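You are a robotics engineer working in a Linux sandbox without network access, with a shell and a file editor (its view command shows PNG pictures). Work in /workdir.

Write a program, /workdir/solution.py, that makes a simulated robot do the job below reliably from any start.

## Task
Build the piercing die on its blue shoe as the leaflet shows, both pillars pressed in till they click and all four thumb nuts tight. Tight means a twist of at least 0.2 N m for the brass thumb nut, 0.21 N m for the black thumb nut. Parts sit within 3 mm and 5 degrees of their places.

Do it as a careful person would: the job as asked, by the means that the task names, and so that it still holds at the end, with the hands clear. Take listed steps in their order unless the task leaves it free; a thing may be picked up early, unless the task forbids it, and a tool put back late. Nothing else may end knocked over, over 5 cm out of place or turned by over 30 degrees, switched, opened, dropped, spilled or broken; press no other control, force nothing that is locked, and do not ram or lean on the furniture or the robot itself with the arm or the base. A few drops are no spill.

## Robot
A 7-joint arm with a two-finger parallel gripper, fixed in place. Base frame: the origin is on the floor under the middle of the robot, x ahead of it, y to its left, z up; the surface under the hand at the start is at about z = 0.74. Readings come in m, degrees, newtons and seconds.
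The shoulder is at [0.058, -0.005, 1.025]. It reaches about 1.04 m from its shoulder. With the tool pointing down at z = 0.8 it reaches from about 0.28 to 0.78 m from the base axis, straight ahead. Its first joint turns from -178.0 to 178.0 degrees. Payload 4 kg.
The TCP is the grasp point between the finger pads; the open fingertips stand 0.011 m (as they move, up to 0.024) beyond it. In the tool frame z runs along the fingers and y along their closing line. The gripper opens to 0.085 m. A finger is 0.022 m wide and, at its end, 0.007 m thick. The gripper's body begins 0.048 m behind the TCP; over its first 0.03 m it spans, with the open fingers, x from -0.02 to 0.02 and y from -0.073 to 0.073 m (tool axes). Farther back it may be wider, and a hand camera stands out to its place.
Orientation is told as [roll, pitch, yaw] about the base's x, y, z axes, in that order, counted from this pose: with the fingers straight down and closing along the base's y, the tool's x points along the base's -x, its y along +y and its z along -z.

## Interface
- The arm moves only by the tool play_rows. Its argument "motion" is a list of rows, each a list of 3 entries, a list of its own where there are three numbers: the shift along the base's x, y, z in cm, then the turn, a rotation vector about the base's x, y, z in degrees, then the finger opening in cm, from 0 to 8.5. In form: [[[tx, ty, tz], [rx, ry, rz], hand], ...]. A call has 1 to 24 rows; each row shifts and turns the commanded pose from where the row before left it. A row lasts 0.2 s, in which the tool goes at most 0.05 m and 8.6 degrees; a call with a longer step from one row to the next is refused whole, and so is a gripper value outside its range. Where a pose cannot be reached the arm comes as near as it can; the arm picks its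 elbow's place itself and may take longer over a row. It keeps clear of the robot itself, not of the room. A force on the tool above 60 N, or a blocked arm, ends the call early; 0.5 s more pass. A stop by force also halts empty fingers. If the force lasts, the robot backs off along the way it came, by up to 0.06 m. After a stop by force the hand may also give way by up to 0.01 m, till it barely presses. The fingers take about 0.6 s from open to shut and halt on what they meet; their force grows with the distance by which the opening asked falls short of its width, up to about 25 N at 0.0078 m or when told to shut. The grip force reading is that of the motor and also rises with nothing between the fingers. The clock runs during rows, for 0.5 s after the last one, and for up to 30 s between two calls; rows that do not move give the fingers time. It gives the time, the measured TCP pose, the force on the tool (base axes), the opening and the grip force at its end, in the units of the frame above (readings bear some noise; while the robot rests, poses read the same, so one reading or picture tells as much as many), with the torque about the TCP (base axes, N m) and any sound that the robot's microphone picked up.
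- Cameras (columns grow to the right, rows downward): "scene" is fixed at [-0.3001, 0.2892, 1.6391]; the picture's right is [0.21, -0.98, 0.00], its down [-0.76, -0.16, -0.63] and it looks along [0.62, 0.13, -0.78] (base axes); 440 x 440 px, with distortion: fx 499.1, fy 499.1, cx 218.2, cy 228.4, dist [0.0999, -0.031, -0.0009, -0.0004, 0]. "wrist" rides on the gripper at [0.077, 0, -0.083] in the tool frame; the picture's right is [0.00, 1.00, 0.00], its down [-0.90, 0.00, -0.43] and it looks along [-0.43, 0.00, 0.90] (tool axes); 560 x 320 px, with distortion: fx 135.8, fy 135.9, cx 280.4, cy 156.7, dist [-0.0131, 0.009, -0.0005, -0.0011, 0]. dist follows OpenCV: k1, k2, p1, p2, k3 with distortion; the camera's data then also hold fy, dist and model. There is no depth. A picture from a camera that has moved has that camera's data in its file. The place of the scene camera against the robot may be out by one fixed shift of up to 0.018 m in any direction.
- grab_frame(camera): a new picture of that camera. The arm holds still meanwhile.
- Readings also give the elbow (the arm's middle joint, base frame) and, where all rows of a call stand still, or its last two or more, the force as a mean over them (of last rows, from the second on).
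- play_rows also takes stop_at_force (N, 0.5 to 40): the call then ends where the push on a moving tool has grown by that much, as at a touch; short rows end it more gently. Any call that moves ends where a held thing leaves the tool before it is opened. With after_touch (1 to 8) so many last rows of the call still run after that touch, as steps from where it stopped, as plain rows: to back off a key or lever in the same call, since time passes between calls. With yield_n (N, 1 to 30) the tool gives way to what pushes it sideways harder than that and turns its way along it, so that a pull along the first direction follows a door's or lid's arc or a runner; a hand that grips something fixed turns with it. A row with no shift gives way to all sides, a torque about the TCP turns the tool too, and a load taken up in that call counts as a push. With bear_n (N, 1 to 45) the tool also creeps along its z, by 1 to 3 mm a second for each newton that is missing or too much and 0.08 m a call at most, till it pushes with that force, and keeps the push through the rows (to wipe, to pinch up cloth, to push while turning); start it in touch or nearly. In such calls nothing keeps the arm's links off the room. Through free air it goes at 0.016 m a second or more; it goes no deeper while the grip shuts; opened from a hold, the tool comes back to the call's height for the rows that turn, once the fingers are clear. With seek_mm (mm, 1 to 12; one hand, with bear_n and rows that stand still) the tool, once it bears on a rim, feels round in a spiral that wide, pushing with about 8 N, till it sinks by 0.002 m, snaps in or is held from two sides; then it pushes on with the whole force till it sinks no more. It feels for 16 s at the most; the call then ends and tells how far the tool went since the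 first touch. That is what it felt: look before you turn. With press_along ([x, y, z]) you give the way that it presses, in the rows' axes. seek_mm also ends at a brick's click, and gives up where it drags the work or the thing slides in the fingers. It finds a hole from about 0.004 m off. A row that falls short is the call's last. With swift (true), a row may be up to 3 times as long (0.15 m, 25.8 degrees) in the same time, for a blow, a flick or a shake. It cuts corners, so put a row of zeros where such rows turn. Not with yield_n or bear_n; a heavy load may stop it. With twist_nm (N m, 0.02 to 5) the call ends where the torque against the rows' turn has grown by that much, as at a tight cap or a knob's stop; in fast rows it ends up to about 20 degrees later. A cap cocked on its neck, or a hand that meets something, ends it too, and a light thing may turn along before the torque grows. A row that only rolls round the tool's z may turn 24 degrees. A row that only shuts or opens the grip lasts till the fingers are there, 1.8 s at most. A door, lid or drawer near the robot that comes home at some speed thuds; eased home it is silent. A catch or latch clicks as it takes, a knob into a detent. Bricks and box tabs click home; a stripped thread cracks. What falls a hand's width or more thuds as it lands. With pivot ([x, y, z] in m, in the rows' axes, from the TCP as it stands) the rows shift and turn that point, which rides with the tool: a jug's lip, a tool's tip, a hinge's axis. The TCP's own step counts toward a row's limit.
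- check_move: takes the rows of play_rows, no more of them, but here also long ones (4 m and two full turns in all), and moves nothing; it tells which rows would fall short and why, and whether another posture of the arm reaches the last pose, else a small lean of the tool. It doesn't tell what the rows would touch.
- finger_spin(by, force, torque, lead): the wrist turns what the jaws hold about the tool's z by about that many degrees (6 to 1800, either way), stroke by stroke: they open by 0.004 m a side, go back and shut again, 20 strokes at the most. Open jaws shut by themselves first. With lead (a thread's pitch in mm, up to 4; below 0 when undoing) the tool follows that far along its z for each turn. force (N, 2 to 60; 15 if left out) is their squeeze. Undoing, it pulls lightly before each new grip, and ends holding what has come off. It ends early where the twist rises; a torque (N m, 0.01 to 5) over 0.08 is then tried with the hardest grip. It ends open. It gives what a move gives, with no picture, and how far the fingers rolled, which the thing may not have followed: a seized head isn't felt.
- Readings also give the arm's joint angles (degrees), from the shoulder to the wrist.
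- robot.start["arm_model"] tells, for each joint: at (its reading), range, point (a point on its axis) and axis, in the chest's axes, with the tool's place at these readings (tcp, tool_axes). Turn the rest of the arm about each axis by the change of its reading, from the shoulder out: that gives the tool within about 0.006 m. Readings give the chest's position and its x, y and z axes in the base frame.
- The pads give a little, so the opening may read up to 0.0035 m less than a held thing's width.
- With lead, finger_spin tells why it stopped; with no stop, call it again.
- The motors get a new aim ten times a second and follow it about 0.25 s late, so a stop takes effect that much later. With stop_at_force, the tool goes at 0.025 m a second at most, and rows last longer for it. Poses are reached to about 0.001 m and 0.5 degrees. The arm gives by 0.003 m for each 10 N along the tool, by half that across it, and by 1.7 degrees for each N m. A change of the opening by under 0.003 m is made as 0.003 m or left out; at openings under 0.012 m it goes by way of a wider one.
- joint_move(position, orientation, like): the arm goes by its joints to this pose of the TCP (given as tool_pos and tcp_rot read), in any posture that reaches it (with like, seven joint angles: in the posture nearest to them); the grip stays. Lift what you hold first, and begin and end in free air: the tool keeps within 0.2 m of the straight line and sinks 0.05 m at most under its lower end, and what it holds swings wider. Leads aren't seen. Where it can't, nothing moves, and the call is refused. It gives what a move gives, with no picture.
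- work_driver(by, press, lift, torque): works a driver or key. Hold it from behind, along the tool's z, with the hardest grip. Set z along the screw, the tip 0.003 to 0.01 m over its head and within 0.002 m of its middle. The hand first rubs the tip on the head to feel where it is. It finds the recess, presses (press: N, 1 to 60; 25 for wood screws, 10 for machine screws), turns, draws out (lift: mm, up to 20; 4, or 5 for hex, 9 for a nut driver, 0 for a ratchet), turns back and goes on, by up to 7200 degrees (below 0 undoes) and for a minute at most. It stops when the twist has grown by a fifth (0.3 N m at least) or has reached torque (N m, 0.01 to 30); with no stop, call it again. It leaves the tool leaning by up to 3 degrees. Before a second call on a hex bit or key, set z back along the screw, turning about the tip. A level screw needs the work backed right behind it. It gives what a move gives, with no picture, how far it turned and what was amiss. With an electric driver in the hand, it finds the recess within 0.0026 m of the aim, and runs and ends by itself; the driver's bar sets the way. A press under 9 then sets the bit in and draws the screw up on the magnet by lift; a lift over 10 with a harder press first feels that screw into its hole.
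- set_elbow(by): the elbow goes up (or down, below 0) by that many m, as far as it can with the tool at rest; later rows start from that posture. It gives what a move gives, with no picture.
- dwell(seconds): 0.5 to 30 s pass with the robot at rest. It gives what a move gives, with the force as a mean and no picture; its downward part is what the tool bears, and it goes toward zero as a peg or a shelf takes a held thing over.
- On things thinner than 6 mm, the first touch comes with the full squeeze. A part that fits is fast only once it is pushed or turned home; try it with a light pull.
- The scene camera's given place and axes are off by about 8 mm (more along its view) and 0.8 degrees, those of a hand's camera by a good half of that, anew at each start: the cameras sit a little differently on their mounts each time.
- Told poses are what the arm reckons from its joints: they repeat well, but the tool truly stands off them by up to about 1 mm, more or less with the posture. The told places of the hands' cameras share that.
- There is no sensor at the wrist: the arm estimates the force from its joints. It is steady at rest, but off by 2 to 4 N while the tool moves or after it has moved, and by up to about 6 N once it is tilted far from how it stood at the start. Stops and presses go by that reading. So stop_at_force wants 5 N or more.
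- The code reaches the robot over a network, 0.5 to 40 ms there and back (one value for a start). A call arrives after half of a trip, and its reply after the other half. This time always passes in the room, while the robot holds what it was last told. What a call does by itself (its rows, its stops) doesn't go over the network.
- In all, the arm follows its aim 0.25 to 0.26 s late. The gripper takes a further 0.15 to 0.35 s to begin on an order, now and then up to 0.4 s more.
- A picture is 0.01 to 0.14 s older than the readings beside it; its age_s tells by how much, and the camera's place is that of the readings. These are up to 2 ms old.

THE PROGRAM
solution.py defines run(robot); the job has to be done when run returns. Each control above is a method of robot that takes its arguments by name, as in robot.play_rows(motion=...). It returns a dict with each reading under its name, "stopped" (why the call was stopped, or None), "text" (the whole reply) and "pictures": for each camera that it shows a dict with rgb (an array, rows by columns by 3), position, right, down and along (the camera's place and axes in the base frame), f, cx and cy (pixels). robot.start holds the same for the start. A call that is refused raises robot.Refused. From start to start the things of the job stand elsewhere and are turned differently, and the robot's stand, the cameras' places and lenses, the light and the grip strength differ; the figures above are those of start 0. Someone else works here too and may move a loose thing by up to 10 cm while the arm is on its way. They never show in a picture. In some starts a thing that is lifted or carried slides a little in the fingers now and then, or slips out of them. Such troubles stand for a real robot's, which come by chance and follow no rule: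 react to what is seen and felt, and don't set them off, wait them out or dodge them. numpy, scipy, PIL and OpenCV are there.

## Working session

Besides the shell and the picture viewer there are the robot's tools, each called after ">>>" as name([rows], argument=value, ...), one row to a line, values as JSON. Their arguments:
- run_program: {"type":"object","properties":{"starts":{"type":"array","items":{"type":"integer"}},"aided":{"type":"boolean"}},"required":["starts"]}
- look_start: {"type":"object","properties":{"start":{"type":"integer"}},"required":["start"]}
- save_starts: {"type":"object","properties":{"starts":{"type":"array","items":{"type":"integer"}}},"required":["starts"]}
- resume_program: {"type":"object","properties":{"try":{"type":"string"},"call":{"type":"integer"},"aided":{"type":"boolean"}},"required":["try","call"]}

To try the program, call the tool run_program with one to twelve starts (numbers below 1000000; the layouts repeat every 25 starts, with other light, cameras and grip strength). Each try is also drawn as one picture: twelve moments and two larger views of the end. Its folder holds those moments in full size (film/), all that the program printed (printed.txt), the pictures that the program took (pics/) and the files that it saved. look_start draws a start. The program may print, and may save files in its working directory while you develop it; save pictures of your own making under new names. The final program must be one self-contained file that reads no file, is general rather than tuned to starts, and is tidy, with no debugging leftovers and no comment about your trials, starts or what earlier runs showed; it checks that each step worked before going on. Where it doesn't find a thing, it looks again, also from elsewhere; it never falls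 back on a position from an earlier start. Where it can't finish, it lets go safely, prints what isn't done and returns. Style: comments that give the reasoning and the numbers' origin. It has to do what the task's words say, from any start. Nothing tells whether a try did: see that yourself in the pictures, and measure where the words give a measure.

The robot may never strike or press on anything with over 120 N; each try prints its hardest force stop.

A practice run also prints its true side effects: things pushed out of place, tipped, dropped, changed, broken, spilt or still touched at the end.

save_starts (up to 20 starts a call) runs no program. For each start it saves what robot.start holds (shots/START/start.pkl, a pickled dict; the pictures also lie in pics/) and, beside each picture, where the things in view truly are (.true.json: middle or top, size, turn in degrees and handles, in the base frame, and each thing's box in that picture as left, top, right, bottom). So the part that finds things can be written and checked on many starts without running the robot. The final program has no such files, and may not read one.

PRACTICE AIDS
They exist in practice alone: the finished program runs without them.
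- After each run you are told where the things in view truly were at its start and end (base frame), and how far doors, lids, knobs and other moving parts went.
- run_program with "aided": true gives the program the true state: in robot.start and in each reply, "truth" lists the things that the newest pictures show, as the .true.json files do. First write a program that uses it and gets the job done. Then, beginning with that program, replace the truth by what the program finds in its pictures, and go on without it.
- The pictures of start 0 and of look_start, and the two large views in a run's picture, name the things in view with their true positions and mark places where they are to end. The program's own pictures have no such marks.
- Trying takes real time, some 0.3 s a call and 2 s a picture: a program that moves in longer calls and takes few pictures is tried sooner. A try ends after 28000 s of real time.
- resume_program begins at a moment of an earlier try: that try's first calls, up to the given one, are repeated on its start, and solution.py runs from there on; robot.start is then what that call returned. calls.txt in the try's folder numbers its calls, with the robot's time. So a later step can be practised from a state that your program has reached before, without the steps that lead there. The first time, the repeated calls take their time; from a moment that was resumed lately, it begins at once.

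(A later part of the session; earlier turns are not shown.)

>>> run_program(starts=[0,1,2,3,4,5,6,7,8,9,11,12])

```text
start 0: the program ran to its end; ended at 120 s after 48 calls; force stops 0; side effects: none; picture: runs/022_start0/film.png
truly, at the start (base frame, m): die spring middle [0.554, 0.414, 0.779], turned 138.0 degrees; die spring middle [0.662, 0.174, 0.779], turned 73.0 degrees; die block middle [0.09, 0.631, 0.76], turned -66.0 degrees; stripper plate middle [0.073, 0.524, 0.758], turned -54.0 degrees; punch holder middle [0.252, 0.308, 0.775], turned -55.0 degrees; shank plate middle [0.48, 0.197, 0.779], turned 15.0 degrees; stop pin middle [0.301, 0.612, 0.785], turned -45.0 degrees; die button middle [0.561, 0.298, 0.76], turned -165.0 degrees; piercing punch middle [0.152, 0.661, 0.785], turned -45.0 degrees; die button middle [0.304, 0.352, 0.76], turned -65.0 degrees; piercing punch middle [0.194, 0.619, 0.785], turned -45.0 degrees; die button middle [0.699, 0.276, 0.76], turned 59.0 degrees; piercing punch middle [0.237, 0.576, 0.785], turned -45.0 degrees; guide pillar middle [0.205, 0.707, 0.825], turned -45.0 degrees; guide pillar middle [0.255, 0.658, 0.825], turned -45.0 degrees; brass thumb nut middle [0.556, 0.062, 0.759], turned 163.0 degrees
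truly, at the end (base frame, m): die spring middle [0.554, 0.414, 0.779], turned 138.0 degrees; die spring middle [0.662, 0.174, 0.779], turned 73.0 degrees; die block middle [0.09, 0.631, 0.76], turned -66.0 degrees; stripper plate middle [0.073, 0.524, 0.758], turned -54.0 degrees; punch holder middle [0.252, 0.308, 0.775], turned -55.0 degrees; shank plate middle [0.48, 0.197, 0.779], turned 15.0 degrees; stop pin middle [0.301, 0.612, 0.785], turned -45.0 degrees; die button middle [0.561, 0.298, 0.76], turned -166.0 degrees; piercing punch middle [0.152, 0.661, 0.785], turned -45.0 degrees; die button middle [0.304, 0.352, 0.76], turned -65.0 degrees; piercing punch middle [0.194, 0.619, 0.785], turned -45.0 degrees; die button middle [0.699, 0.276, 0.76], turned 59.0 degrees; piercing punch middle [0.237, 0.576, 0.785], turned -45.0 degrees; guide pillar middle [0.205, 0.707, 0.825], turned -45.0 degrees; guide pillar middle [0.255, 0.658, 0.825], turned -45.0 degrees; brass thumb nut middle [0.556, 0.062, 0.759], turned 163.0 degrees
n fetch_and_fit
    self.take(thing, pick)
    ~~~~~~~~~^^^^^^^^^^^^^
  File "solution.py", line 1745, in take
    self.go(pick.tool.raised(HOVER), pick.opening)
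    ~~~~~~~^^^^^^^^^^^^^^^^^^^^^^^^^^^^^^^^^^^^^^^
  File "solution.py", line 1503, in go
    self.travel(tool, opening)
    ~~~~~~~~~~~^^^^^^^^^^^^^^^
  File "solution.py", line 1492, in travel
    up, onward = self.world.route(arm.aim, tool, [arm.width] + [opening] * change, self.load)
                                                               ~~~~~~~~~~^~~~~~~~
TypeError: can't multiply sequence by non-int of type 'numpy.bool'

0 built

start 1: the program ran to its end; ended at 115 s after 49 calls; force stops 0; side effects: none; picture: runs/022_start1/film.png
truly, at the start (base frame, m): die spring middle [0.426, 0.242, 0.779], turned -126.0 degrees; die spring middle [0.67, 0.293, 0.779], turned -33.0 degrees; die block middle [0.134, 0.525, 0.76], turned -77.0 degrees; stripper plate middle [0.045, 0.461, 0.758], turned -64.0 degrees; punch holder middle [0.274, 0.274, 0.775], turned 121.0 degrees; shank plate middle [0.441, 0.1, 0.779], turned 121.0 degrees; stop pin middle [0.301, 0.612, 0.785], turned -45.0 degrees; die button middle [0.54, 0.409, 0.76], turned -73.0 degrees; piercing punch middle [0.152, 0.661, 0.785], turned -45.0 degrees; die button middle [0.712, 0.209, 0.76], turned -10.0 degrees; piercing punch middle [0.194, 0.619, 0.785], turned -45.0 degrees; die button middle [0.571, 0.186, 0.76], turned 168.0 degrees; piercing punch middle [0.237, 0.576, 0.785], turned -45.0 degrees; guide pillar middle [0.205, 0.707, 0.825], turned -45.0 degrees; guide pillar middle [0.255, 0.658, 0.825], turned -45.0 degrees; brass thumb nut middle [0.529, 0.048, 0.759], turned 93.0 degrees
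truly, at the end (base frame, m): die spring middle [0.426, 0.242, 0.779], turned -126.0 degrees; die spring middle [0.67, 0.293, 0.779], turned -33.0 degrees; die block middle [0.134, 0.525, 0.76], turned -77.0 degrees; stripper plate middle [0.045, 0.461, 0.758], turned -64.0 degrees; punch holder middle [0.274, 0.274, 0.775], turned 121.0 degrees; shank plate middle [0.441, 0.1, 0.779], turned 121.0 degrees; stop pin middle [0.301, 0.612, 0.785], turned -45.0 degrees; die button middle [0.54, 0.409, 0.76], turned -73.0 degrees; piercing punch middle [0.152, 0.661, 0.785], turned -45.0 degrees; die button middle [0.712, 0.209, 0.76], turned -10.0 degrees; piercing punch middle [0.194, 0.619, 0.785], turned -45.0 degrees; die button middle [0.571, 0.186, 0.76], turned 168.0 degrees; piercing punch middle [0.237, 0.576, 0.785], turned -45.0 degrees; guide pillar middle [0.205, 0.707, 0.825], turned -45.0 degrees; guide pillar middle [0.255, 0.658, 0.825], turned -45.0 degrees; brass thumb nut middle [0.529, 0.048, 0.759], turned 93.0 degrees
n fetch_and_fit
    self.take(thing, pick)
    ~~~~~~~~~^^^^^^^^^^^^^
  File "solution.py", line 1745, in take
    self.go(pick.tool.raised(HOVER), pick.opening)
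    ~~~~~~~^^^^^^^^^^^^^^^^^^^^^^^^^^^^^^^^^^^^^^^
  File "solution.py", line 1503, in go
    self.travel(tool, opening)
    ~~~~~~~~~~~^^^^^^^^^^^^^^^
  File "solution.py", line 1492, in travel
    up, onward = self.world.route(arm.aim, tool, [arm.width] + [opening] * change, self.load)
                                                               ~~~~~~~~~~^~~~~~~~
TypeError: can't multiply sequence by non-int of type 'numpy.bool'

0 built

start 2: the program ran to its end; ended at 143 s after 58 calls; force stops 0; side effects: none; picture: runs/022_start2/film.png
truly, at the start (base frame, m): die spring middle [0.583, 0.143, 0.779], turned 48.0 degrees; die spring middle [0.813, 0.314, 0.755], turned -50.0 degrees; die block middle [0.165, 0.491, 0.76], turned 4.0 degrees; stripper plate middle [0.203, 0.669, 0.755], turned 67.0 degrees; punch holder middle [0.411, 0.315, 0.775], turned 134.0 degrees; shank plate middle [0.569, 0.067, 0.779], turned -45.0 degrees; stop pin middle [0.407, 0.576, 0.785], turned -45.0 degrees; die button middle [0.347, 0.25, 0.76], turned -167.0 degrees; piercing punch middle [0.258, 0.626, 0.785], turned -45.0 degrees; die button middle [0.467, 0.116, 0.76], turned -127.0 degrees; piercing punch middle [0.301, 0.583, 0.785], turned -45.0 degrees; die button middle [0.678, 0.344, 0.76], turned 1.0 degrees; piercing punch middle [0.343, 0.541, 0.785], turned -45.0 degrees; guide pillar middle [0.311, 0.672, 0.825], turned -45.0 degrees; guide pillar middle [0.361, 0.622, 0.825], turned -45.0 degrees; brass thumb nut middle [0.658, 0.389, 0.759], turned 153.0 degrees
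truly, at the end (base frame, m): die spring middle [0.583, 0.143, 0.779], turned 48.0 degrees; die spring middle [0.813, 0.314, 0.755], turned -50.0 degrees; die block middle [0.165, 0.491, 0.76], turned 4.0 degrees; stripper plate middle [0.203, 0.669, 0.755], turned 67.0 degrees; punch holder middle [0.411, 0.315, 0.775], turned 134.0 degrees; shank plate middle [0.569, 0.067, 0.779], turned -45.0 degrees; die button middle [0.347, 0.25, 0.76], turned -167.0 degrees; piercing punch middle [0.258, 0.626, 0.785], turned -45.0 degrees; die button middle [0.467, 0.116, 0.76], turned -127.0 degrees; piercing punch middle [0.301, 0.583, 0.785], turned -45.0 degrees; die button middle [0.678, 0.344, 0.76], turned 1.0 degrees; piercing punch middle [0.343, 0.541, 0.785], turned -45.0 degrees; guide pillar middle [0.311, 0.672, 0.825], turned -45.0 degrees; guide pillar middle [0.361, 0.622, 0.825], turned -45.0 degrees; brass thumb nut middle [0.658, 0.389, 0.759], turned 153.0 degrees; brass thumb nut middle [0.387, 0.217, 0.759], turned -42.0 degrees
n fetch_and_fit
    self.take(thing, pick)
    ~~~~~~~~~^^^^^^^^^^^^^
  File "solution.py", line 1745, in take
    self.go(pick.tool.raised(HOVER), pick.opening)
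    ~~~~~~~^^^^^^^^^^^^^^^^^^^^^^^^^^^^^^^^^^^^^^^
  File "solution.py", line 1503, in go
    self.travel(tool, opening)
    ~~~~~~~~~~~^^^^^^^^^^^^^^^
  File "solution.py", line 1492, in travel
    up, onward = self.world.route(arm.aim, tool, [arm.width] + [opening] * change, self.load)
                                                               ~~~~~~~~~~^~~~~~~~
TypeError: can't multiply sequence by non-int of type 'numpy.bool'

0 built

start 3: the program ran to its end; ended at 94 s after 40 calls; force stops 0; side effects: none; picture: runs/022_start3/film.png
truly, at the start (base frame, m): die spring middle [0.501, -0.261, 0.779], turned -37.0 degrees; die spring middle [0.609, -0.225, 0.779], turned 43.0 degrees; die block middle [0.347, 0.221, 0.76], turned -164.0 degrees; stripper plate middle [0.329, 0.131, 0.758], turned -4.0 degrees; punch holder middle [0.355, -0.08, 0.775], turned -90.0 degrees; shank plate middle [0.35, -0.355, 0.779], turned -90.0 degrees; stop pin middle [0.595, 0.12, 0.785], turned -90.0 degrees; die button middle [0.611, -0.087, 0.76], turned 102.0 degrees; piercing punch middle [0.525, 0.26, 0.785], turned -90.0 degrees; die button middle [0.648, -0.163, 0.76], turned 127.0 degrees; piercing punch middle [0.525, 0.2, 0.785], turned -90.0 degrees; die button middle [0.352, -0.227, 0.76], turned -72.0 degrees; piercing punch middle [0.525, 0.14, 0.785], turned -90.0 degrees; guide pillar middle [0.595, 0.255, 0.825], turned -90.0 degrees; guide pillar middle [0.595, 0.185, 0.825], turned -90.0 degrees; brass thumb nut middle [0.305, -0.243, 0.759], turned 9.0 degrees
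truly, at the end (base frame, m): die spring middle [0.501, -0.261, 0.779], turned -37.0 degrees; die spring middle [0.609, -0.225, 0.779], turned 43.0 degrees; die block middle [0.347, 0.221, 0.76], turned -164.0 degrees; stripper plate middle [0.329, 0.131, 0.758], turned -4.0 degrees; punch holder middle [0.355, -0.08, 0.775], turned -90.0 degrees; shank plate middle [0.35, -0.355, 0.779], turned -90.0 degrees; stop pin middle [0.595, 0.12, 0.785], turned -90.0 degrees; die button middle [0.611, -0.087, 0.76], turned 102.0 degrees; piercing punch middle [0.525, 0.26, 0.785], turned -90.0 degrees; die button middle [0.648, -0.163, 0.76], turned 127.0 degrees; piercing punch middle [0.525, 0.2, 0.785], turned -90.0 degrees; die button middle [0.352, -0.227, 0.76], turned -72.0 degrees; piercing punch middle [0.525, 0.14, 0.785], turned -90.0 degrees; guide pillar middle [0.595, 0.255, 0.825], turned -90.0 degrees; guide pillar middle [0.595, 0.185, 0.825], turned -90.0 degrees; brass thumb nut middle [0.305, -0.243, 0.759], turned 9.0 degrees
n fetch_and_fit
    self.take(thing, pick)
    ~~~~~~~~~^^^^^^^^^^^^^
  File "solution.py", line 1745, in take
    self.go(pick.tool.raised(HOVER), pick.opening)
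    ~~~~~~~^^^^^^^^^^^^^^^^^^^^^^^^^^^^^^^^^^^^^^^
  File "solution.py", line 1503, in go
    self.travel(tool, opening)
    ~~~~~~~~~~~^^^^^^^^^^^^^^^
  File "solution.py", line 1492, in travel
    up, onward = self.world.route(arm.aim, tool, [arm.width] + [opening] * change, self.load)
                                                               ~~~~~~~~~~^~~~~~~~
TypeError: can't multiply sequence by non-int of type 'numpy.bool'

0 built

start 4: the program ran to its end; ended at 117 s after 50 calls; force stops 0; side effects: none; picture: runs/022_start4/film.png
truly, at the start (base frame, m): die spring middle [0.628, -0.123, 0.779], turned 90.0 degrees; die spring middle [0.627, -0.247, 0.779], turned 17.0 degrees; die block middle [0.369, 0.084, 0.76], turned 84.0 degrees; stripper plate middle [0.33, 0.221, 0.758], turned -160.0 degrees; punch holder middle [0.385, -0.2, 0.775], turned 75.0 degrees; shank plate middle [0.35, -0.405, 0.779], turned -90.0 degrees; stop pin middle [0.595, 0.07, 0.785], turned -90.0 degrees; die button middle [0.512, -0.282, 0.76], turned -13.0 degrees; piercing punch middle [0.525, 0.21, 0.785], turned -90.0 degrees; die button middle [0.545, -0.401, 0.76], turned -45.0 degrees; piercing punch middle [0.525, 0.15, 0.785], turned -90.0 degrees; die button middle [0.458, -0.366, 0.76], turned -127.0 degrees; piercing punch middle [0.525, 0.09, 0.785], turned -90.0 degrees; guide pillar middle [0.595, 0.205, 0.825], turned -90.0 degrees; guide pillar middle [0.595, 0.135, 0.825], turned -90.0 degrees; brass thumb nut middle [0.281, -0.421, 0.759], turned -69.0 degrees
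truly, at the end (base frame, m): die spring middle [0.628, -0.123, 0.779], turned 90.0 degrees; die block middle [0.369, 0.084, 0.76], turned 84.0 degrees; stripper plate middle [0.33, 0.221, 0.758], turned -160.0 degrees; punch holder middle [0.385, -0.2, 0.775], turned 75.0 degrees; shank plate middle [0.35, -0.405, 0.779], turned -90.0 degrees; piercing punch middle [0.525, 0.21, 0.785], turned -90.0 degrees; die button middle [0.545, -0.401, 0.76], turned -45.0 degrees; piercing punch middle [0.525, 0.15, 0.785], turned -90.0 degrees; piercing punch middle [0.525, 0.09, 0.785], turned -90.0 degrees; brass thumb nut middle [0.281, -0.421, 0.759], turned -69.0 degrees; brass thumb nut middle [0.455, -0.488, 0.759], turned 129.0 degrees; black thumb nut middle [0.644, -0.349, 0.759], turned 83.0 degrees; black thumb nut middle [0.57, -0.484, 0.759], turned -77.0 degrees; folded work t-shirt middle [0.449, -0.709, 0.769], turned -89.0 degrees; folded work t-shirt middle [0.466, -0.704, 0.749], turned -91.0 degrees; die shoe middle [0.515, -0.13, 0.781], turned -90.0 degrees
n fetch_and_fit
    self.take(thing, pick)
    ~~~~~~~~~^^^^^^^^^^^^^
  File "solution.py", line 1745, in take
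    self.go(pick.tool.raised(HOVER), pick.opening)
    ~~~~~~~^^^^^^^^^^^^^^^^^^^^^^^^^^^^^^^^^^^^^^^
  File "solution.py", line 1503, in go
    self.travel(tool, opening)
    ~~~~~~~~~~~^^^^^^^^^^^^^^^
  File "solution.py", line 1492, in travel
    up, onward = self.world.route(arm.aim, tool, [arm.width] + [opening] * change, self.load)
                                                               ~~~~~~~~~~^~~~~~~~
TypeError: can't multiply sequence by non-int of type 'numpy.bool'

0 built

start 5: the program ran to its end; ended at 118 s after 50 calls; force stops 0; side effects: none; picture: runs/022_start5/film.png
truly, at the start (base frame, m): die spring middle [0.571, -0.398, 0.779], turned -76.0 degrees; die spring middle [0.367, -0.294, 0.779], turned -71.0 degrees; die block middle [0.408, 0.087, 0.76], turned -2.0 degrees; stripper plate middle [0.369, 0.2, 0.758], turned -91.0 degrees; punch holder middle [0.348, -0.14, 0.775], turned 87.0 degrees; shank plate middle [0.35, -0.405, 0.779], turned -90.0 degrees; stop pin middle [0.595, 0.07, 0.785], turned -90.0 degrees; die button middle [0.464, -0.372, 0.76], turned -126.0 degrees; piercing punch middle [0.525, 0.21, 0.785], turned -90.0 degrees; die button middle [0.586, -0.446, 0.76], turned 126.0 degrees; piercing punch middle [0.525, 0.15, 0.785], turned -90.0 degrees; die button middle [0.667, -0.372, 0.748], turned 87.0 degrees; piercing punch middle [0.525, 0.09, 0.785], turned -90.0 degrees; guide pillar middle [0.595, 0.205, 0.825], turned -90.0 degrees; guide pillar middle [0.595, 0.135, 0.825], turned -90.0 degrees; brass thumb nut middle [0.629, -0.31, 0.759], turned -112.0 degrees
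truly, at the end (base frame, m): die spring middle [0.571, -0.398, 0.779], turned -76.0 degrees; die spring middle [0.367, -0.294, 0.779], turned -71.0 degrees; die block middle [0.408, 0.087, 0.76], turned -2.0 degrees; stripper plate middle [0.369, 0.2, 0.758], turned -91.0 degrees; punch holder middle [0.348, -0.14, 0.775], turned 87.0 degrees; shank plate middle [0.35, -0.405, 0.779], turned -90.0 degrees; stop pin middle [0.595, 0.07, 0.785], turned -90.0 degrees; die button middle [0.464, -0.372, 0.76], turned -126.0 degrees; piercing punch middle [0.525, 0.21, 0.785], turned -90.0 degrees; die button middle [0.586, -0.446, 0.76], turned 126.0 degrees; piercing punch middle [0.525, 0.15, 0.785], turned -90.0 degrees; die button middle [0.667, -0.372, 0.748], turned 87.0 degrees; piercing punch middle [0.525, 0.09, 0.785], turned -90.0 degrees; guide pillar middle [0.595, 0.205, 0.825], turned -90.0 degrees; guide pillar middle [0.595, 0.135, 0.825], turned -90.0 degrees; brass thumb nut middle [0.629, -0.31, 0.759], turned -112.0 degrees
n fetch_and_fit
    self.take(thing, pick)
    ~~~~~~~~~^^^^^^^^^^^^^
  File "solution.py", line 1745, in take
    self.go(pick.tool.raised(HOVER), pick.opening)
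    ~~~~~~~^^^^^^^^^^^^^^^^^^^^^^^^^^^^^^^^^^^^^^^
  File "solution.py", line 1503, in go
    self.travel(tool, opening)
    ~~~~~~~~~~~^^^^^^^^^^^^^^^
  File "solution.py", line 1492, in travel
    up, onward = self.world.route(arm.aim, tool, [arm.width] + [opening] * change, self.load)
                                                               ~~~~~~~~~~^~~~~~~~
TypeError: can't multiply sequence by non-int of type 'numpy.bool'

0 built

start 6: the program ran to its end; ended at 140 s after 56 calls; force stops 0; side effects: none; picture: runs/022_start6/film.png
truly, at the start (base frame, m): die spring middle [0.464, -0.49, 0.779], turned -124.0 degrees; die spring middle [0.689, -0.408, 0.755], turned 89.0 degrees; die block middle [0.463, 0.085, 0.76], turned 80.0 degrees; stripper plate middle [0.521, 0.268, 0.758], turned -165.0 degrees; punch holder middle [0.355, -0.083, 0.775], turned -76.0 degrees; shank plate middle [0.291, -0.403, 0.779], turned -85.0 degrees; stop pin middle [0.595, 0.07, 0.785], turned -90.0 degrees; die button middle [0.518, -0.381, 0.76], turned -143.0 degrees; piercing punch middle [0.525, 0.21, 0.785], turned -90.0 degrees; die button middle [0.613, -0.193, 0.76], turned -41.0 degrees; piercing punch middle [0.525, 0.15, 0.785], turned -90.0 degrees; die button middle [0.365, -0.447, 0.76], turned 37.0 degrees; piercing punch middle [0.525, 0.09, 0.785], turned -90.0 degrees; guide pillar middle [0.595, 0.205, 0.825], turned -90.0 degrees; guide pillar middle [0.595, 0.135, 0.825], turned -90.0 degrees; brass thumb nut middle [0.301, -0.236, 0.759], turned 9.0 degrees
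truly, at the end (base frame, m): die spring middle [0.464, -0.49, 0.779], turned -124.0 degrees; die spring middle [0.689, -0.408, 0.755], turned 89.0 degrees; die block middle [0.463, 0.085, 0.76], turned 80.0 degrees; stripper plate middle [0.521, 0.268, 0.758], turned -165.0 degrees; punch holder middle [0.355, -0.083, 0.775], turned -76.0 degrees; shank plate middle [0.291, -0.403, 0.779], turned -85.0 degrees; stop pin middle [0.595, 0.07, 0.785], turned -90.0 degrees; die button middle [0.518, -0.381, 0.76], turned -143.0 degrees; piercing punch middle [0.525, 0.21, 0.785], turned -90.0 degrees; die button middle [0.613, -0.193, 0.76], turned -41.0 degrees; piercing punch middle [0.525, 0.15, 0.785], turned -90.0 degrees; die button middle [0.365, -0.447, 0.76], turned 37.0 degrees; piercing punch middle [0.525, 0.09, 0.785], turned -90.0 degrees; guide pillar middle [0.595, 0.205, 0.825], turned -90.0 degrees; guide pillar middle [0.595, 0.135, 0.825], turned -90.0 degrees; brass thumb nut middle [0.301, -0.236, 0.759], turned 9.0 degrees
n fetch_and_fit
    self.take(thing, pick)
    ~~~~~~~~~^^^^^^^^^^^^^
  File "solution.py", line 1745, in take
    self.go(pick.tool.raised(HOVER), pick.opening)
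    ~~~~~~~^^^^^^^^^^^^^^^^^^^^^^^^^^^^^^^^^^^^^^^
  File "solution.py", line 1503, in go
    self.travel(tool, opening)
    ~~~~~~~~~~~^^^^^^^^^^^^^^^
  File "solution.py", line 1492, in travel
    up, onward = self.world.route(arm.aim, tool, [arm.width] + [opening] * change, self.load)
                                                               ~~~~~~~~~~^~~~~~~~
TypeError: can't multiply sequence by non-int of type 'numpy.bool'

0 built

start 7: the program ran to its end; ended at 130 s after 55 calls; force stops 0; side effects: none; picture: runs/022_start7/film.png
truly, at the start (base frame, m): die spring middle [0.768, 0.288, 0.779], turned 156.0 degrees; die spring middle [0.585, 0.418, 0.779], turned -97.0 degrees; die block middle [0.059, 0.601, 0.76], turned 74.0 degrees; stripper plate middle [0.117, 0.444, 0.758], turned -63.0 degrees; punch holder middle [0.308, 0.336, 0.775], turned -45.0 degrees; shank plate middle [0.523, 0.099, 0.779], turned 138.0 degrees; stop pin middle [0.336, 0.647, 0.785], turned -45.0 degrees; die button middle [0.272, 0.464, 0.76], turned -19.0 degrees; piercing punch middle [0.187, 0.696, 0.785], turned -45.0 degrees; die button middle [0.438, 0.315, 0.76], turned 167.0 degrees; piercing punch middle [0.23, 0.654, 0.785], turned -45.0 degrees; die button middle [0.524, 0.265, 0.76], turned 32.0 degrees; piercing punch middle [0.272, 0.612, 0.785], turned -45.0 degrees; guide pillar middle [0.24, 0.742, 0.825], turned -45.0 degrees; guide pillar middle [0.29, 0.693, 0.825], turned -45.0 degrees; brass thumb nut middle [0.45, 0.204, 0.759], turned 156.0 degrees
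truly, at the end (base frame, m): die spring middle [0.768, 0.288, 0.779], turned 156.0 degrees; die spring middle [0.585, 0.418, 0.779], turned -97.0 degrees; die block middle [0.059, 0.601, 0.76], turned 74.0 degrees; stripper plate middle [0.117, 0.444, 0.758], turned -63.0 degrees; punch holder middle [0.308, 0.336, 0.775], turned -45.0 degrees; shank plate middle [0.523, 0.099, 0.779], turned 138.0 degrees; stop pin middle [0.336, 0.647, 0.785], turned -45.0 degrees; die button middle [0.272, 0.464, 0.76], turned -19.0 degrees; piercing punch middle [0.187, 0.697, 0.785], turned -45.0 degrees; die button middle [0.438, 0.315, 0.76], turned 167.0 degrees; piercing punch middle [0.23, 0.654, 0.785], turned -45.0 degrees; die button middle [0.524, 0.265, 0.76], turned 32.0 degrees; piercing punch middle [0.272, 0.612, 0.785], turned -45.0 degrees; guide pillar middle [0.24, 0.742, 0.825], turned -45.0 degrees; guide pillar middle [0.29, 0.693, 0.825], turned -45.0 degrees; brass thumb nut middle [0.45, 0.204, 0.759], turned 156.0 degrees
n fetch_and_fit
    self.take(thing, pick)
    ~~~~~~~~~^^^^^^^^^^^^^
  File "solution.py", line 1745, in take
    self.go(pick.tool.raised(HOVER), pick.opening)
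    ~~~~~~~^^^^^^^^^^^^^^^^^^^^^^^^^^^^^^^^^^^^^^^
  File "solution.py", line 1503, in go
    self.travel(tool, opening)
    ~~~~~~~~~~~^^^^^^^^^^^^^^^
  File "solution.py", line 1492, in travel
    up, onward = self.world.route(arm.aim, tool, [arm.width] + [opening] * change, self.load)
                                                               ~~~~~~~~~~^~~~~~~~
TypeError: can't multiply sequence by non-int of type 'numpy.bool'

0 built

start 8: the program ran to its end; ended at 159 s after 62 calls; force stops 0; side effects: none; picture: runs/022_start8/film.png
truly, at the start (base frame, m): die spring middle [0.559, -0.28, 0.779], turned 19.0 degrees; die spring middle [0.641, -0.232, 0.779], turned -3.0 degrees; die block middle [0.347, 0.25, 0.76], turned 175.0 degrees; stripper plate middle [0.44, 0.367, 0.758], turned 5.0 degrees; punch holder middle [0.332, 0.061, 0.775], turned 94.0 degrees; shank plate middle [0.384, -0.317, 0.779], turned 100.0 degrees; stop pin middle [0.595, 0.17, 0.785], turned -90.0 degrees; die button middle [0.664, -0.332, 0.748], turned 90.0 degrees; piercing punch middle [0.525, 0.31, 0.785], turned -90.0 degrees; die button middle [0.528, -0.224, 0.76], turned -175.0 degrees; piercing punch middle [0.525, 0.25, 0.785], turned -90.0 degrees; die button middle [0.413, -0.079, 0.76], turned -90.0 degrees; piercing punch middle [0.525, 0.19, 0.785], turned -90.0 degrees; guide pillar middle [0.595, 0.305, 0.825], turned -90.0 degrees; guide pillar middle [0.595, 0.235, 0.825], turned -90.0 degrees; brass thumb nut middle [0.459, 0.127, 0.759], turned 129.0 degrees
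truly, at the end (base frame, m): die spring middle [0.559, -0.28, 0.779], turned 19.0 degrees; die spring middle [0.641, -0.232, 0.779], turned -3.0 degrees; die block middle [0.347, 0.25, 0.76], turned 175.0 degrees; stripper plate middle [0.44, 0.367, 0.758], turned 5.0 degrees; punch holder middle [0.332, 0.061, 0.775], turned 94.0 degrees; shank plate middle [0.384, -0.317, 0.779], turned 100.0 degrees; stop pin middle [0.595, 0.17, 0.785], turned -90.0 degrees; die button middle [0.664, -0.332, 0.748], turned 90.0 degrees; piercing punch middle [0.525, 0.31, 0.785], turned -90.0 degrees; die button middle [0.528, -0.224, 0.76], turned -175.0 degrees; piercing punch middle [0.525, 0.25, 0.785], turned -90.0 degrees; die button middle [0.413, -0.079, 0.76], turned -90.0 degrees; piercing punch middle [0.525, 0.19, 0.785], turned -90.0 degrees; guide pillar middle [0.595, 0.305, 0.825], turned -90.0 degrees; guide pillar middle [0.595, 0.235, 0.825], turned -90.0 degrees; brass thumb nut middle [0.459, 0.127, 0.759], turned 129.0 degrees
n fetch_and_fit
    self.take(thing, pick)
    ~~~~~~~~~^^^^^^^^^^^^^
  File "solution.py", line 1745, in take
    self.go(pick.tool.raised(HOVER), pick.opening)
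    ~~~~~~~^^^^^^^^^^^^^^^^^^^^^^^^^^^^^^^^^^^^^^^
  File "solution.py", line 1503, in go
    self.travel(tool, opening)
    ~~~~~~~~~~~^^^^^^^^^^^^^^^
  File "solution.py", line 1492, in travel
    up, onward = self.world.route(arm.aim, tool, [arm.width] + [opening] * change, self.load)
                                                               ~~~~~~~~~~^~~~~~~~
TypeError: can't multiply sequence by non-int of type 'numpy.bool'

0 built

start 9: the program ran to its end; ended at 118 s after 47 calls; force stops 0; side effects: none; picture: runs/022_start9/film.png
truly, at the start (base frame, m): die spring middle [0.565, -0.477, 0.779], turned -22.0 degrees; die spring middle [0.64, -0.141, 0.779], turned -76.0 degrees; die block middle [0.431, 0.072, 0.76], turned 17.0 degrees; stripper plate middle [0.324, 0.184, 0.758], turned -146.0 degrees; punch holder middle [0.355, -0.13, 0.775], turned -90.0 degrees; shank plate middle [0.397, -0.412, 0.779], turned -26.0 degrees; stop pin middle [0.595, 0.07, 0.785], turned -90.0 degrees; die button middle [0.495, -0.437, 0.76], turned 106.0 degrees; piercing punch middle [0.525, 0.21, 0.785], turned -90.0 degrees; die button middle [0.402, -0.331, 0.76], turned -165.0 degrees; piercing punch middle [0.525, 0.15, 0.785], turned -90.0 degrees; die button middle [0.398, -0.497, 0.76], turned -27.0 degrees; piercing punch middle [0.525, 0.09, 0.785], turned -90.0 degrees; guide pillar middle [0.595, 0.205, 0.825], turned -90.0 degrees; guide pillar middle [0.595, 0.135, 0.825], turned -90.0 degrees; brass thumb nut middle [0.497, -0.478, 0.759], turned 110.0 degrees
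truly, at the end (base frame, m): die spring middle [0.565, -0.477, 0.779], turned -22.0 degrees; die block middle [0.431, 0.072, 0.76], turned 17.0 degrees; stripper plate middle [0.324, 0.184, 0.758], turned -146.0 degrees; punch holder middle [0.355, -0.13, 0.775], turned -90.0 degrees; shank plate middle [0.357, -0.379, 0.779], turned -27.0 degrees; stop pin middle [0.595, 0.07, 0.785], turned -90.0 degrees; die button middle [0.495, -0.437, 0.76], turned 106.0 degrees; piercing punch middle [0.525, 0.21, 0.785], turned -90.0 degrees; die button middle [0.402, -0.331, 0.76], turned -165.0 degrees; piercing punch middle [0.525, 0.15, 0.785], turned -90.0 degrees; die button middle [0.398, -0.497, 0.76], turned -27.0 degrees; piercing punch middle [0.525, 0.09, 0.785], turned -90.0 degrees; guide pillar middle [0.595, 0.205, 0.825], turned -90.0 degrees; guide pillar middle [0.595, 0.135, 0.825], turned -90.0 degrees; brass thumb nut middle [0.497, -0.478, 0.759], turned 110.0 degrees; brass thumb nut middle [0.269, -0.469, 0.752], turned -92.0 degrees
n fetch_and_fit
    self.take(thing, pick)
    ~~~~~~~~~^^^^^^^^^^^^^
  File "solution.py", line 1745, in take
    self.go(pick.tool.raised(HOVER), pick.opening)
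    ~~~~~~~^^^^^^^^^^^^^^^^^^^^^^^^^^^^^^^^^^^^^^^
  File "solution.py", line 1503, in go
    self.travel(tool, opening)
    ~~~~~~~~~~~^^^^^^^^^^^^^^^
  File "solution.py", line 1492, in travel
    up, onward = self.world.route(arm.aim, tool, [arm.width] + [opening] * change, self.load)
                                                               ~~~~~~~~~~^~~~~~~~
TypeError: can't multiply sequence by non-int of type 'numpy.bool'

0 built

start 11: the program ran to its end; ended at 95 s after 41 calls; force stops 0; side effects: none; picture: runs/022_start11/film.png
truly, at the start (base frame, m): die spring middle [0.428, -0.124, 0.779], turned 90.0 degrees; die spring middle [0.535, -0.193, 0.779], turned -67.0 degrees; die block middle [0.423, 0.422, 0.76], turned 174.0 degrees; stripper plate middle [0.308, 0.329, 0.758], turned 85.0 degrees; punch holder middle [0.367, 0.091, 0.775], turned -93.0 degrees; shank plate middle [0.424, -0.283, 0.779], turned 5.0 degrees; stop pin middle [0.595, 0.27, 0.785], turned -90.0 degrees; die button middle [0.619, 0.115, 0.76], turned 100.0 degrees; piercing punch middle [0.525, 0.41, 0.785], turned -90.0 degrees; die button middle [0.434, -0.072, 0.76], turned 151.0 degrees; piercing punch middle [0.525, 0.35, 0.785], turned -90.0 degrees; die button middle [0.301, -0.234, 0.76], turned 83.0 degrees; piercing punch middle [0.525, 0.29, 0.785], turned -90.0 degrees; guide pillar middle [0.595, 0.405, 0.825], turned -90.0 degrees; guide pillar middle [0.595, 0.335, 0.825], turned -90.0 degrees; brass thumb nut middle [0.661, -0.281, 0.75], turned -111.0 degrees
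truly, at the end (base frame, m): die spring middle [0.428, -0.124, 0.779], turned 90.0 degrees; die spring middle [0.535, -0.193, 0.779], turned -67.0 degrees; die block middle [0.423, 0.422, 0.76], turned 174.0 degrees; stripper plate middle [0.308, 0.329, 0.758], turned 85.0 degrees; punch holder middle [0.367, 0.091, 0.775], turned -93.0 degrees; shank plate middle [0.424, -0.283, 0.779], turned 5.0 degrees; stop pin middle [0.595, 0.27, 0.785], turned -90.0 degrees; die button middle [0.619, 0.115, 0.76], turned 100.0 degrees; piercing punch middle [0.525, 0.41, 0.785], turned -90.0 degrees; die button middle [0.434, -0.072, 0.76], turned 151.0 degrees; piercing punch middle [0.525, 0.35, 0.785], turned -90.0 degrees; die button middle [0.301, -0.234, 0.76], turned 83.0 degrees; piercing punch middle [0.525, 0.29, 0.785], turned -90.0 degrees; guide pillar middle [0.595, 0.405, 0.825], turned -90.0 degrees; guide pillar middle [0.595, 0.335, 0.825], turned -90.0 degrees; brass thumb nut middle [0.661, -0.281, 0.75], turned -111.0 degrees
n fetch_and_fit
    self.take(thing, pick)
    ~~~~~~~~~^^^^^^^^^^^^^
  File "solution.py", line 1745, in take
    self.go(pick.tool.raised(HOVER), pick.opening)
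    ~~~~~~~^^^^^^^^^^^^^^^^^^^^^^^^^^^^^^^^^^^^^^^
  File "solution.py", line 1503, in go
    self.travel(tool, opening)
    ~~~~~~~~~~~^^^^^^^^^^^^^^^
  File "solution.py", line 1492, in travel
    up, onward = self.world.route(arm.aim, tool, [arm.width] + [opening] * change, self.load)
                                                               ~~~~~~~~~~^~~~~~~~
TypeError: can't multiply sequence by non-int of type 'numpy.bool'

0 built

start 12: the program ran to its end; ended at 109 s after 48 calls; force stops 0; side effects: none; picture: runs/022_start12/film.png
truly, at the start (base frame, m): die spring middle [0.584, 0.385, 0.779], turned 179.0 degrees; die spring middle [0.73, 0.269, 0.779], turned -10.0 degrees; die block middle [0.173, 0.59, 0.76], turned -45.0 degrees; stripper plate middle [0.059, 0.563, 0.758], turned 119.0 degrees; punch holder middle [0.313, 0.296, 0.775], turned -66.0 degrees; shank plate middle [0.537, 0.077, 0.779], turned -127.0 degrees; stop pin middle [0.336, 0.647, 0.785], turned -45.0 degrees; die button middle [0.592, 0.313, 0.76], turned -83.0 degrees; piercing punch middle [0.187, 0.697, 0.785], turned -45.0 degrees; die button middle [0.457, 0.173, 0.76], turned 32.0 degrees; piercing punch middle [0.23, 0.654, 0.785], turned -45.0 degrees; die button middle [0.526, 0.164, 0.76], turned 134.0 degrees; piercing punch middle [0.272, 0.612, 0.785], turned -45.0 degrees; guide pillar middle [0.24, 0.742, 0.825], turned -45.0 degrees; guide pillar middle [0.29, 0.693, 0.825], turned -45.0 degrees; brass thumb nut middle [0.167, 0.375, 0.759], turned -79.0 degrees
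truly, at the end (base frame, m): die spring middle [0.584, 0.385, 0.779], turned 179.0 degrees; die spring middle [0.73, 0.269, 0.779], turned -10.0 degrees; die block middle [0.173, 0.59, 0.76], turned -45.0 degrees; stripper plate middle [0.059, 0.563, 0.758], turned 119.0 degrees; punch holder middle [0.313, 0.296, 0.775], turned -66.0 degrees; shank plate middle [0.537, 0.077, 0.779], turned -127.0 degrees; stop pin middle [0.336, 0.647, 0.785], turned -45.0 degrees; die button middle [0.592, 0.313, 0.76], turned -83.0 degrees; piercing punch middle [0.187, 0.697, 0.785], turned -45.0 degrees; die button middle [0.457, 0.173, 0.76], turned 32.0 degrees; piercing punch middle [0.23, 0.654, 0.785], turned -45.0 degrees; die button middle [0.526, 0.164, 0.76], turned 134.0 degrees; piercing punch middle [0.272, 0.612, 0.785], turned -45.0 degrees; guide pillar middle [0.24, 0.742, 0.825], turned -45.0 degrees; guide pillar middle [0.29, 0.693, 0.825], turned -45.0 degrees; brass thumb nut middle [0.167, 0.375, 0.759], turned -79.0 degrees
n fetch_and_fit
    self.take(thing, pick)
    ~~~~~~~~~^^^^^^^^^^^^^
  File "solution.py", line 1745, in take
    self.go(pick.tool.raised(HOVER), pick.opening)
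    ~~~~~~~^^^^^^^^^^^^^^^^^^^^^^^^^^^^^^^^^^^^^^^
  File "solution.py", line 1503, in go
    self.travel(tool, opening)
    ~~~~~~~~~~~^^^^^^^^^^^^^^^
  File "solution.py", line 1492, in travel
    up, onward = self.world.route(arm.aim, tool, [arm.width] + [opening] * change, self.load)
                                                               ~~~~~~~~~~^~~~~~~~
TypeError: can't multiply sequence by non-int of type 'numpy.bool'

0 built
```

```bash
cd /workdir; wc -l dev/src/*; grep -n "change = " dev/src/*.py
```

```text
   104 dev/src/a_head.py
   191 dev/src/b_arm.py
   191 dev/src/c_view.py
   206 dev/src/d_shapes.py
   163 dev/src/e_fit.py
   265 dev/src/f_find.py
   106 dev/src/g_world.py
   223 dev/src/h_plan.py
   174 dev/src/i_scout.py
   374 dev/src/j_job.py
  1997 total
dev/src/i_scout.py:26:        change = opening is not None and opening != arm.opening
```

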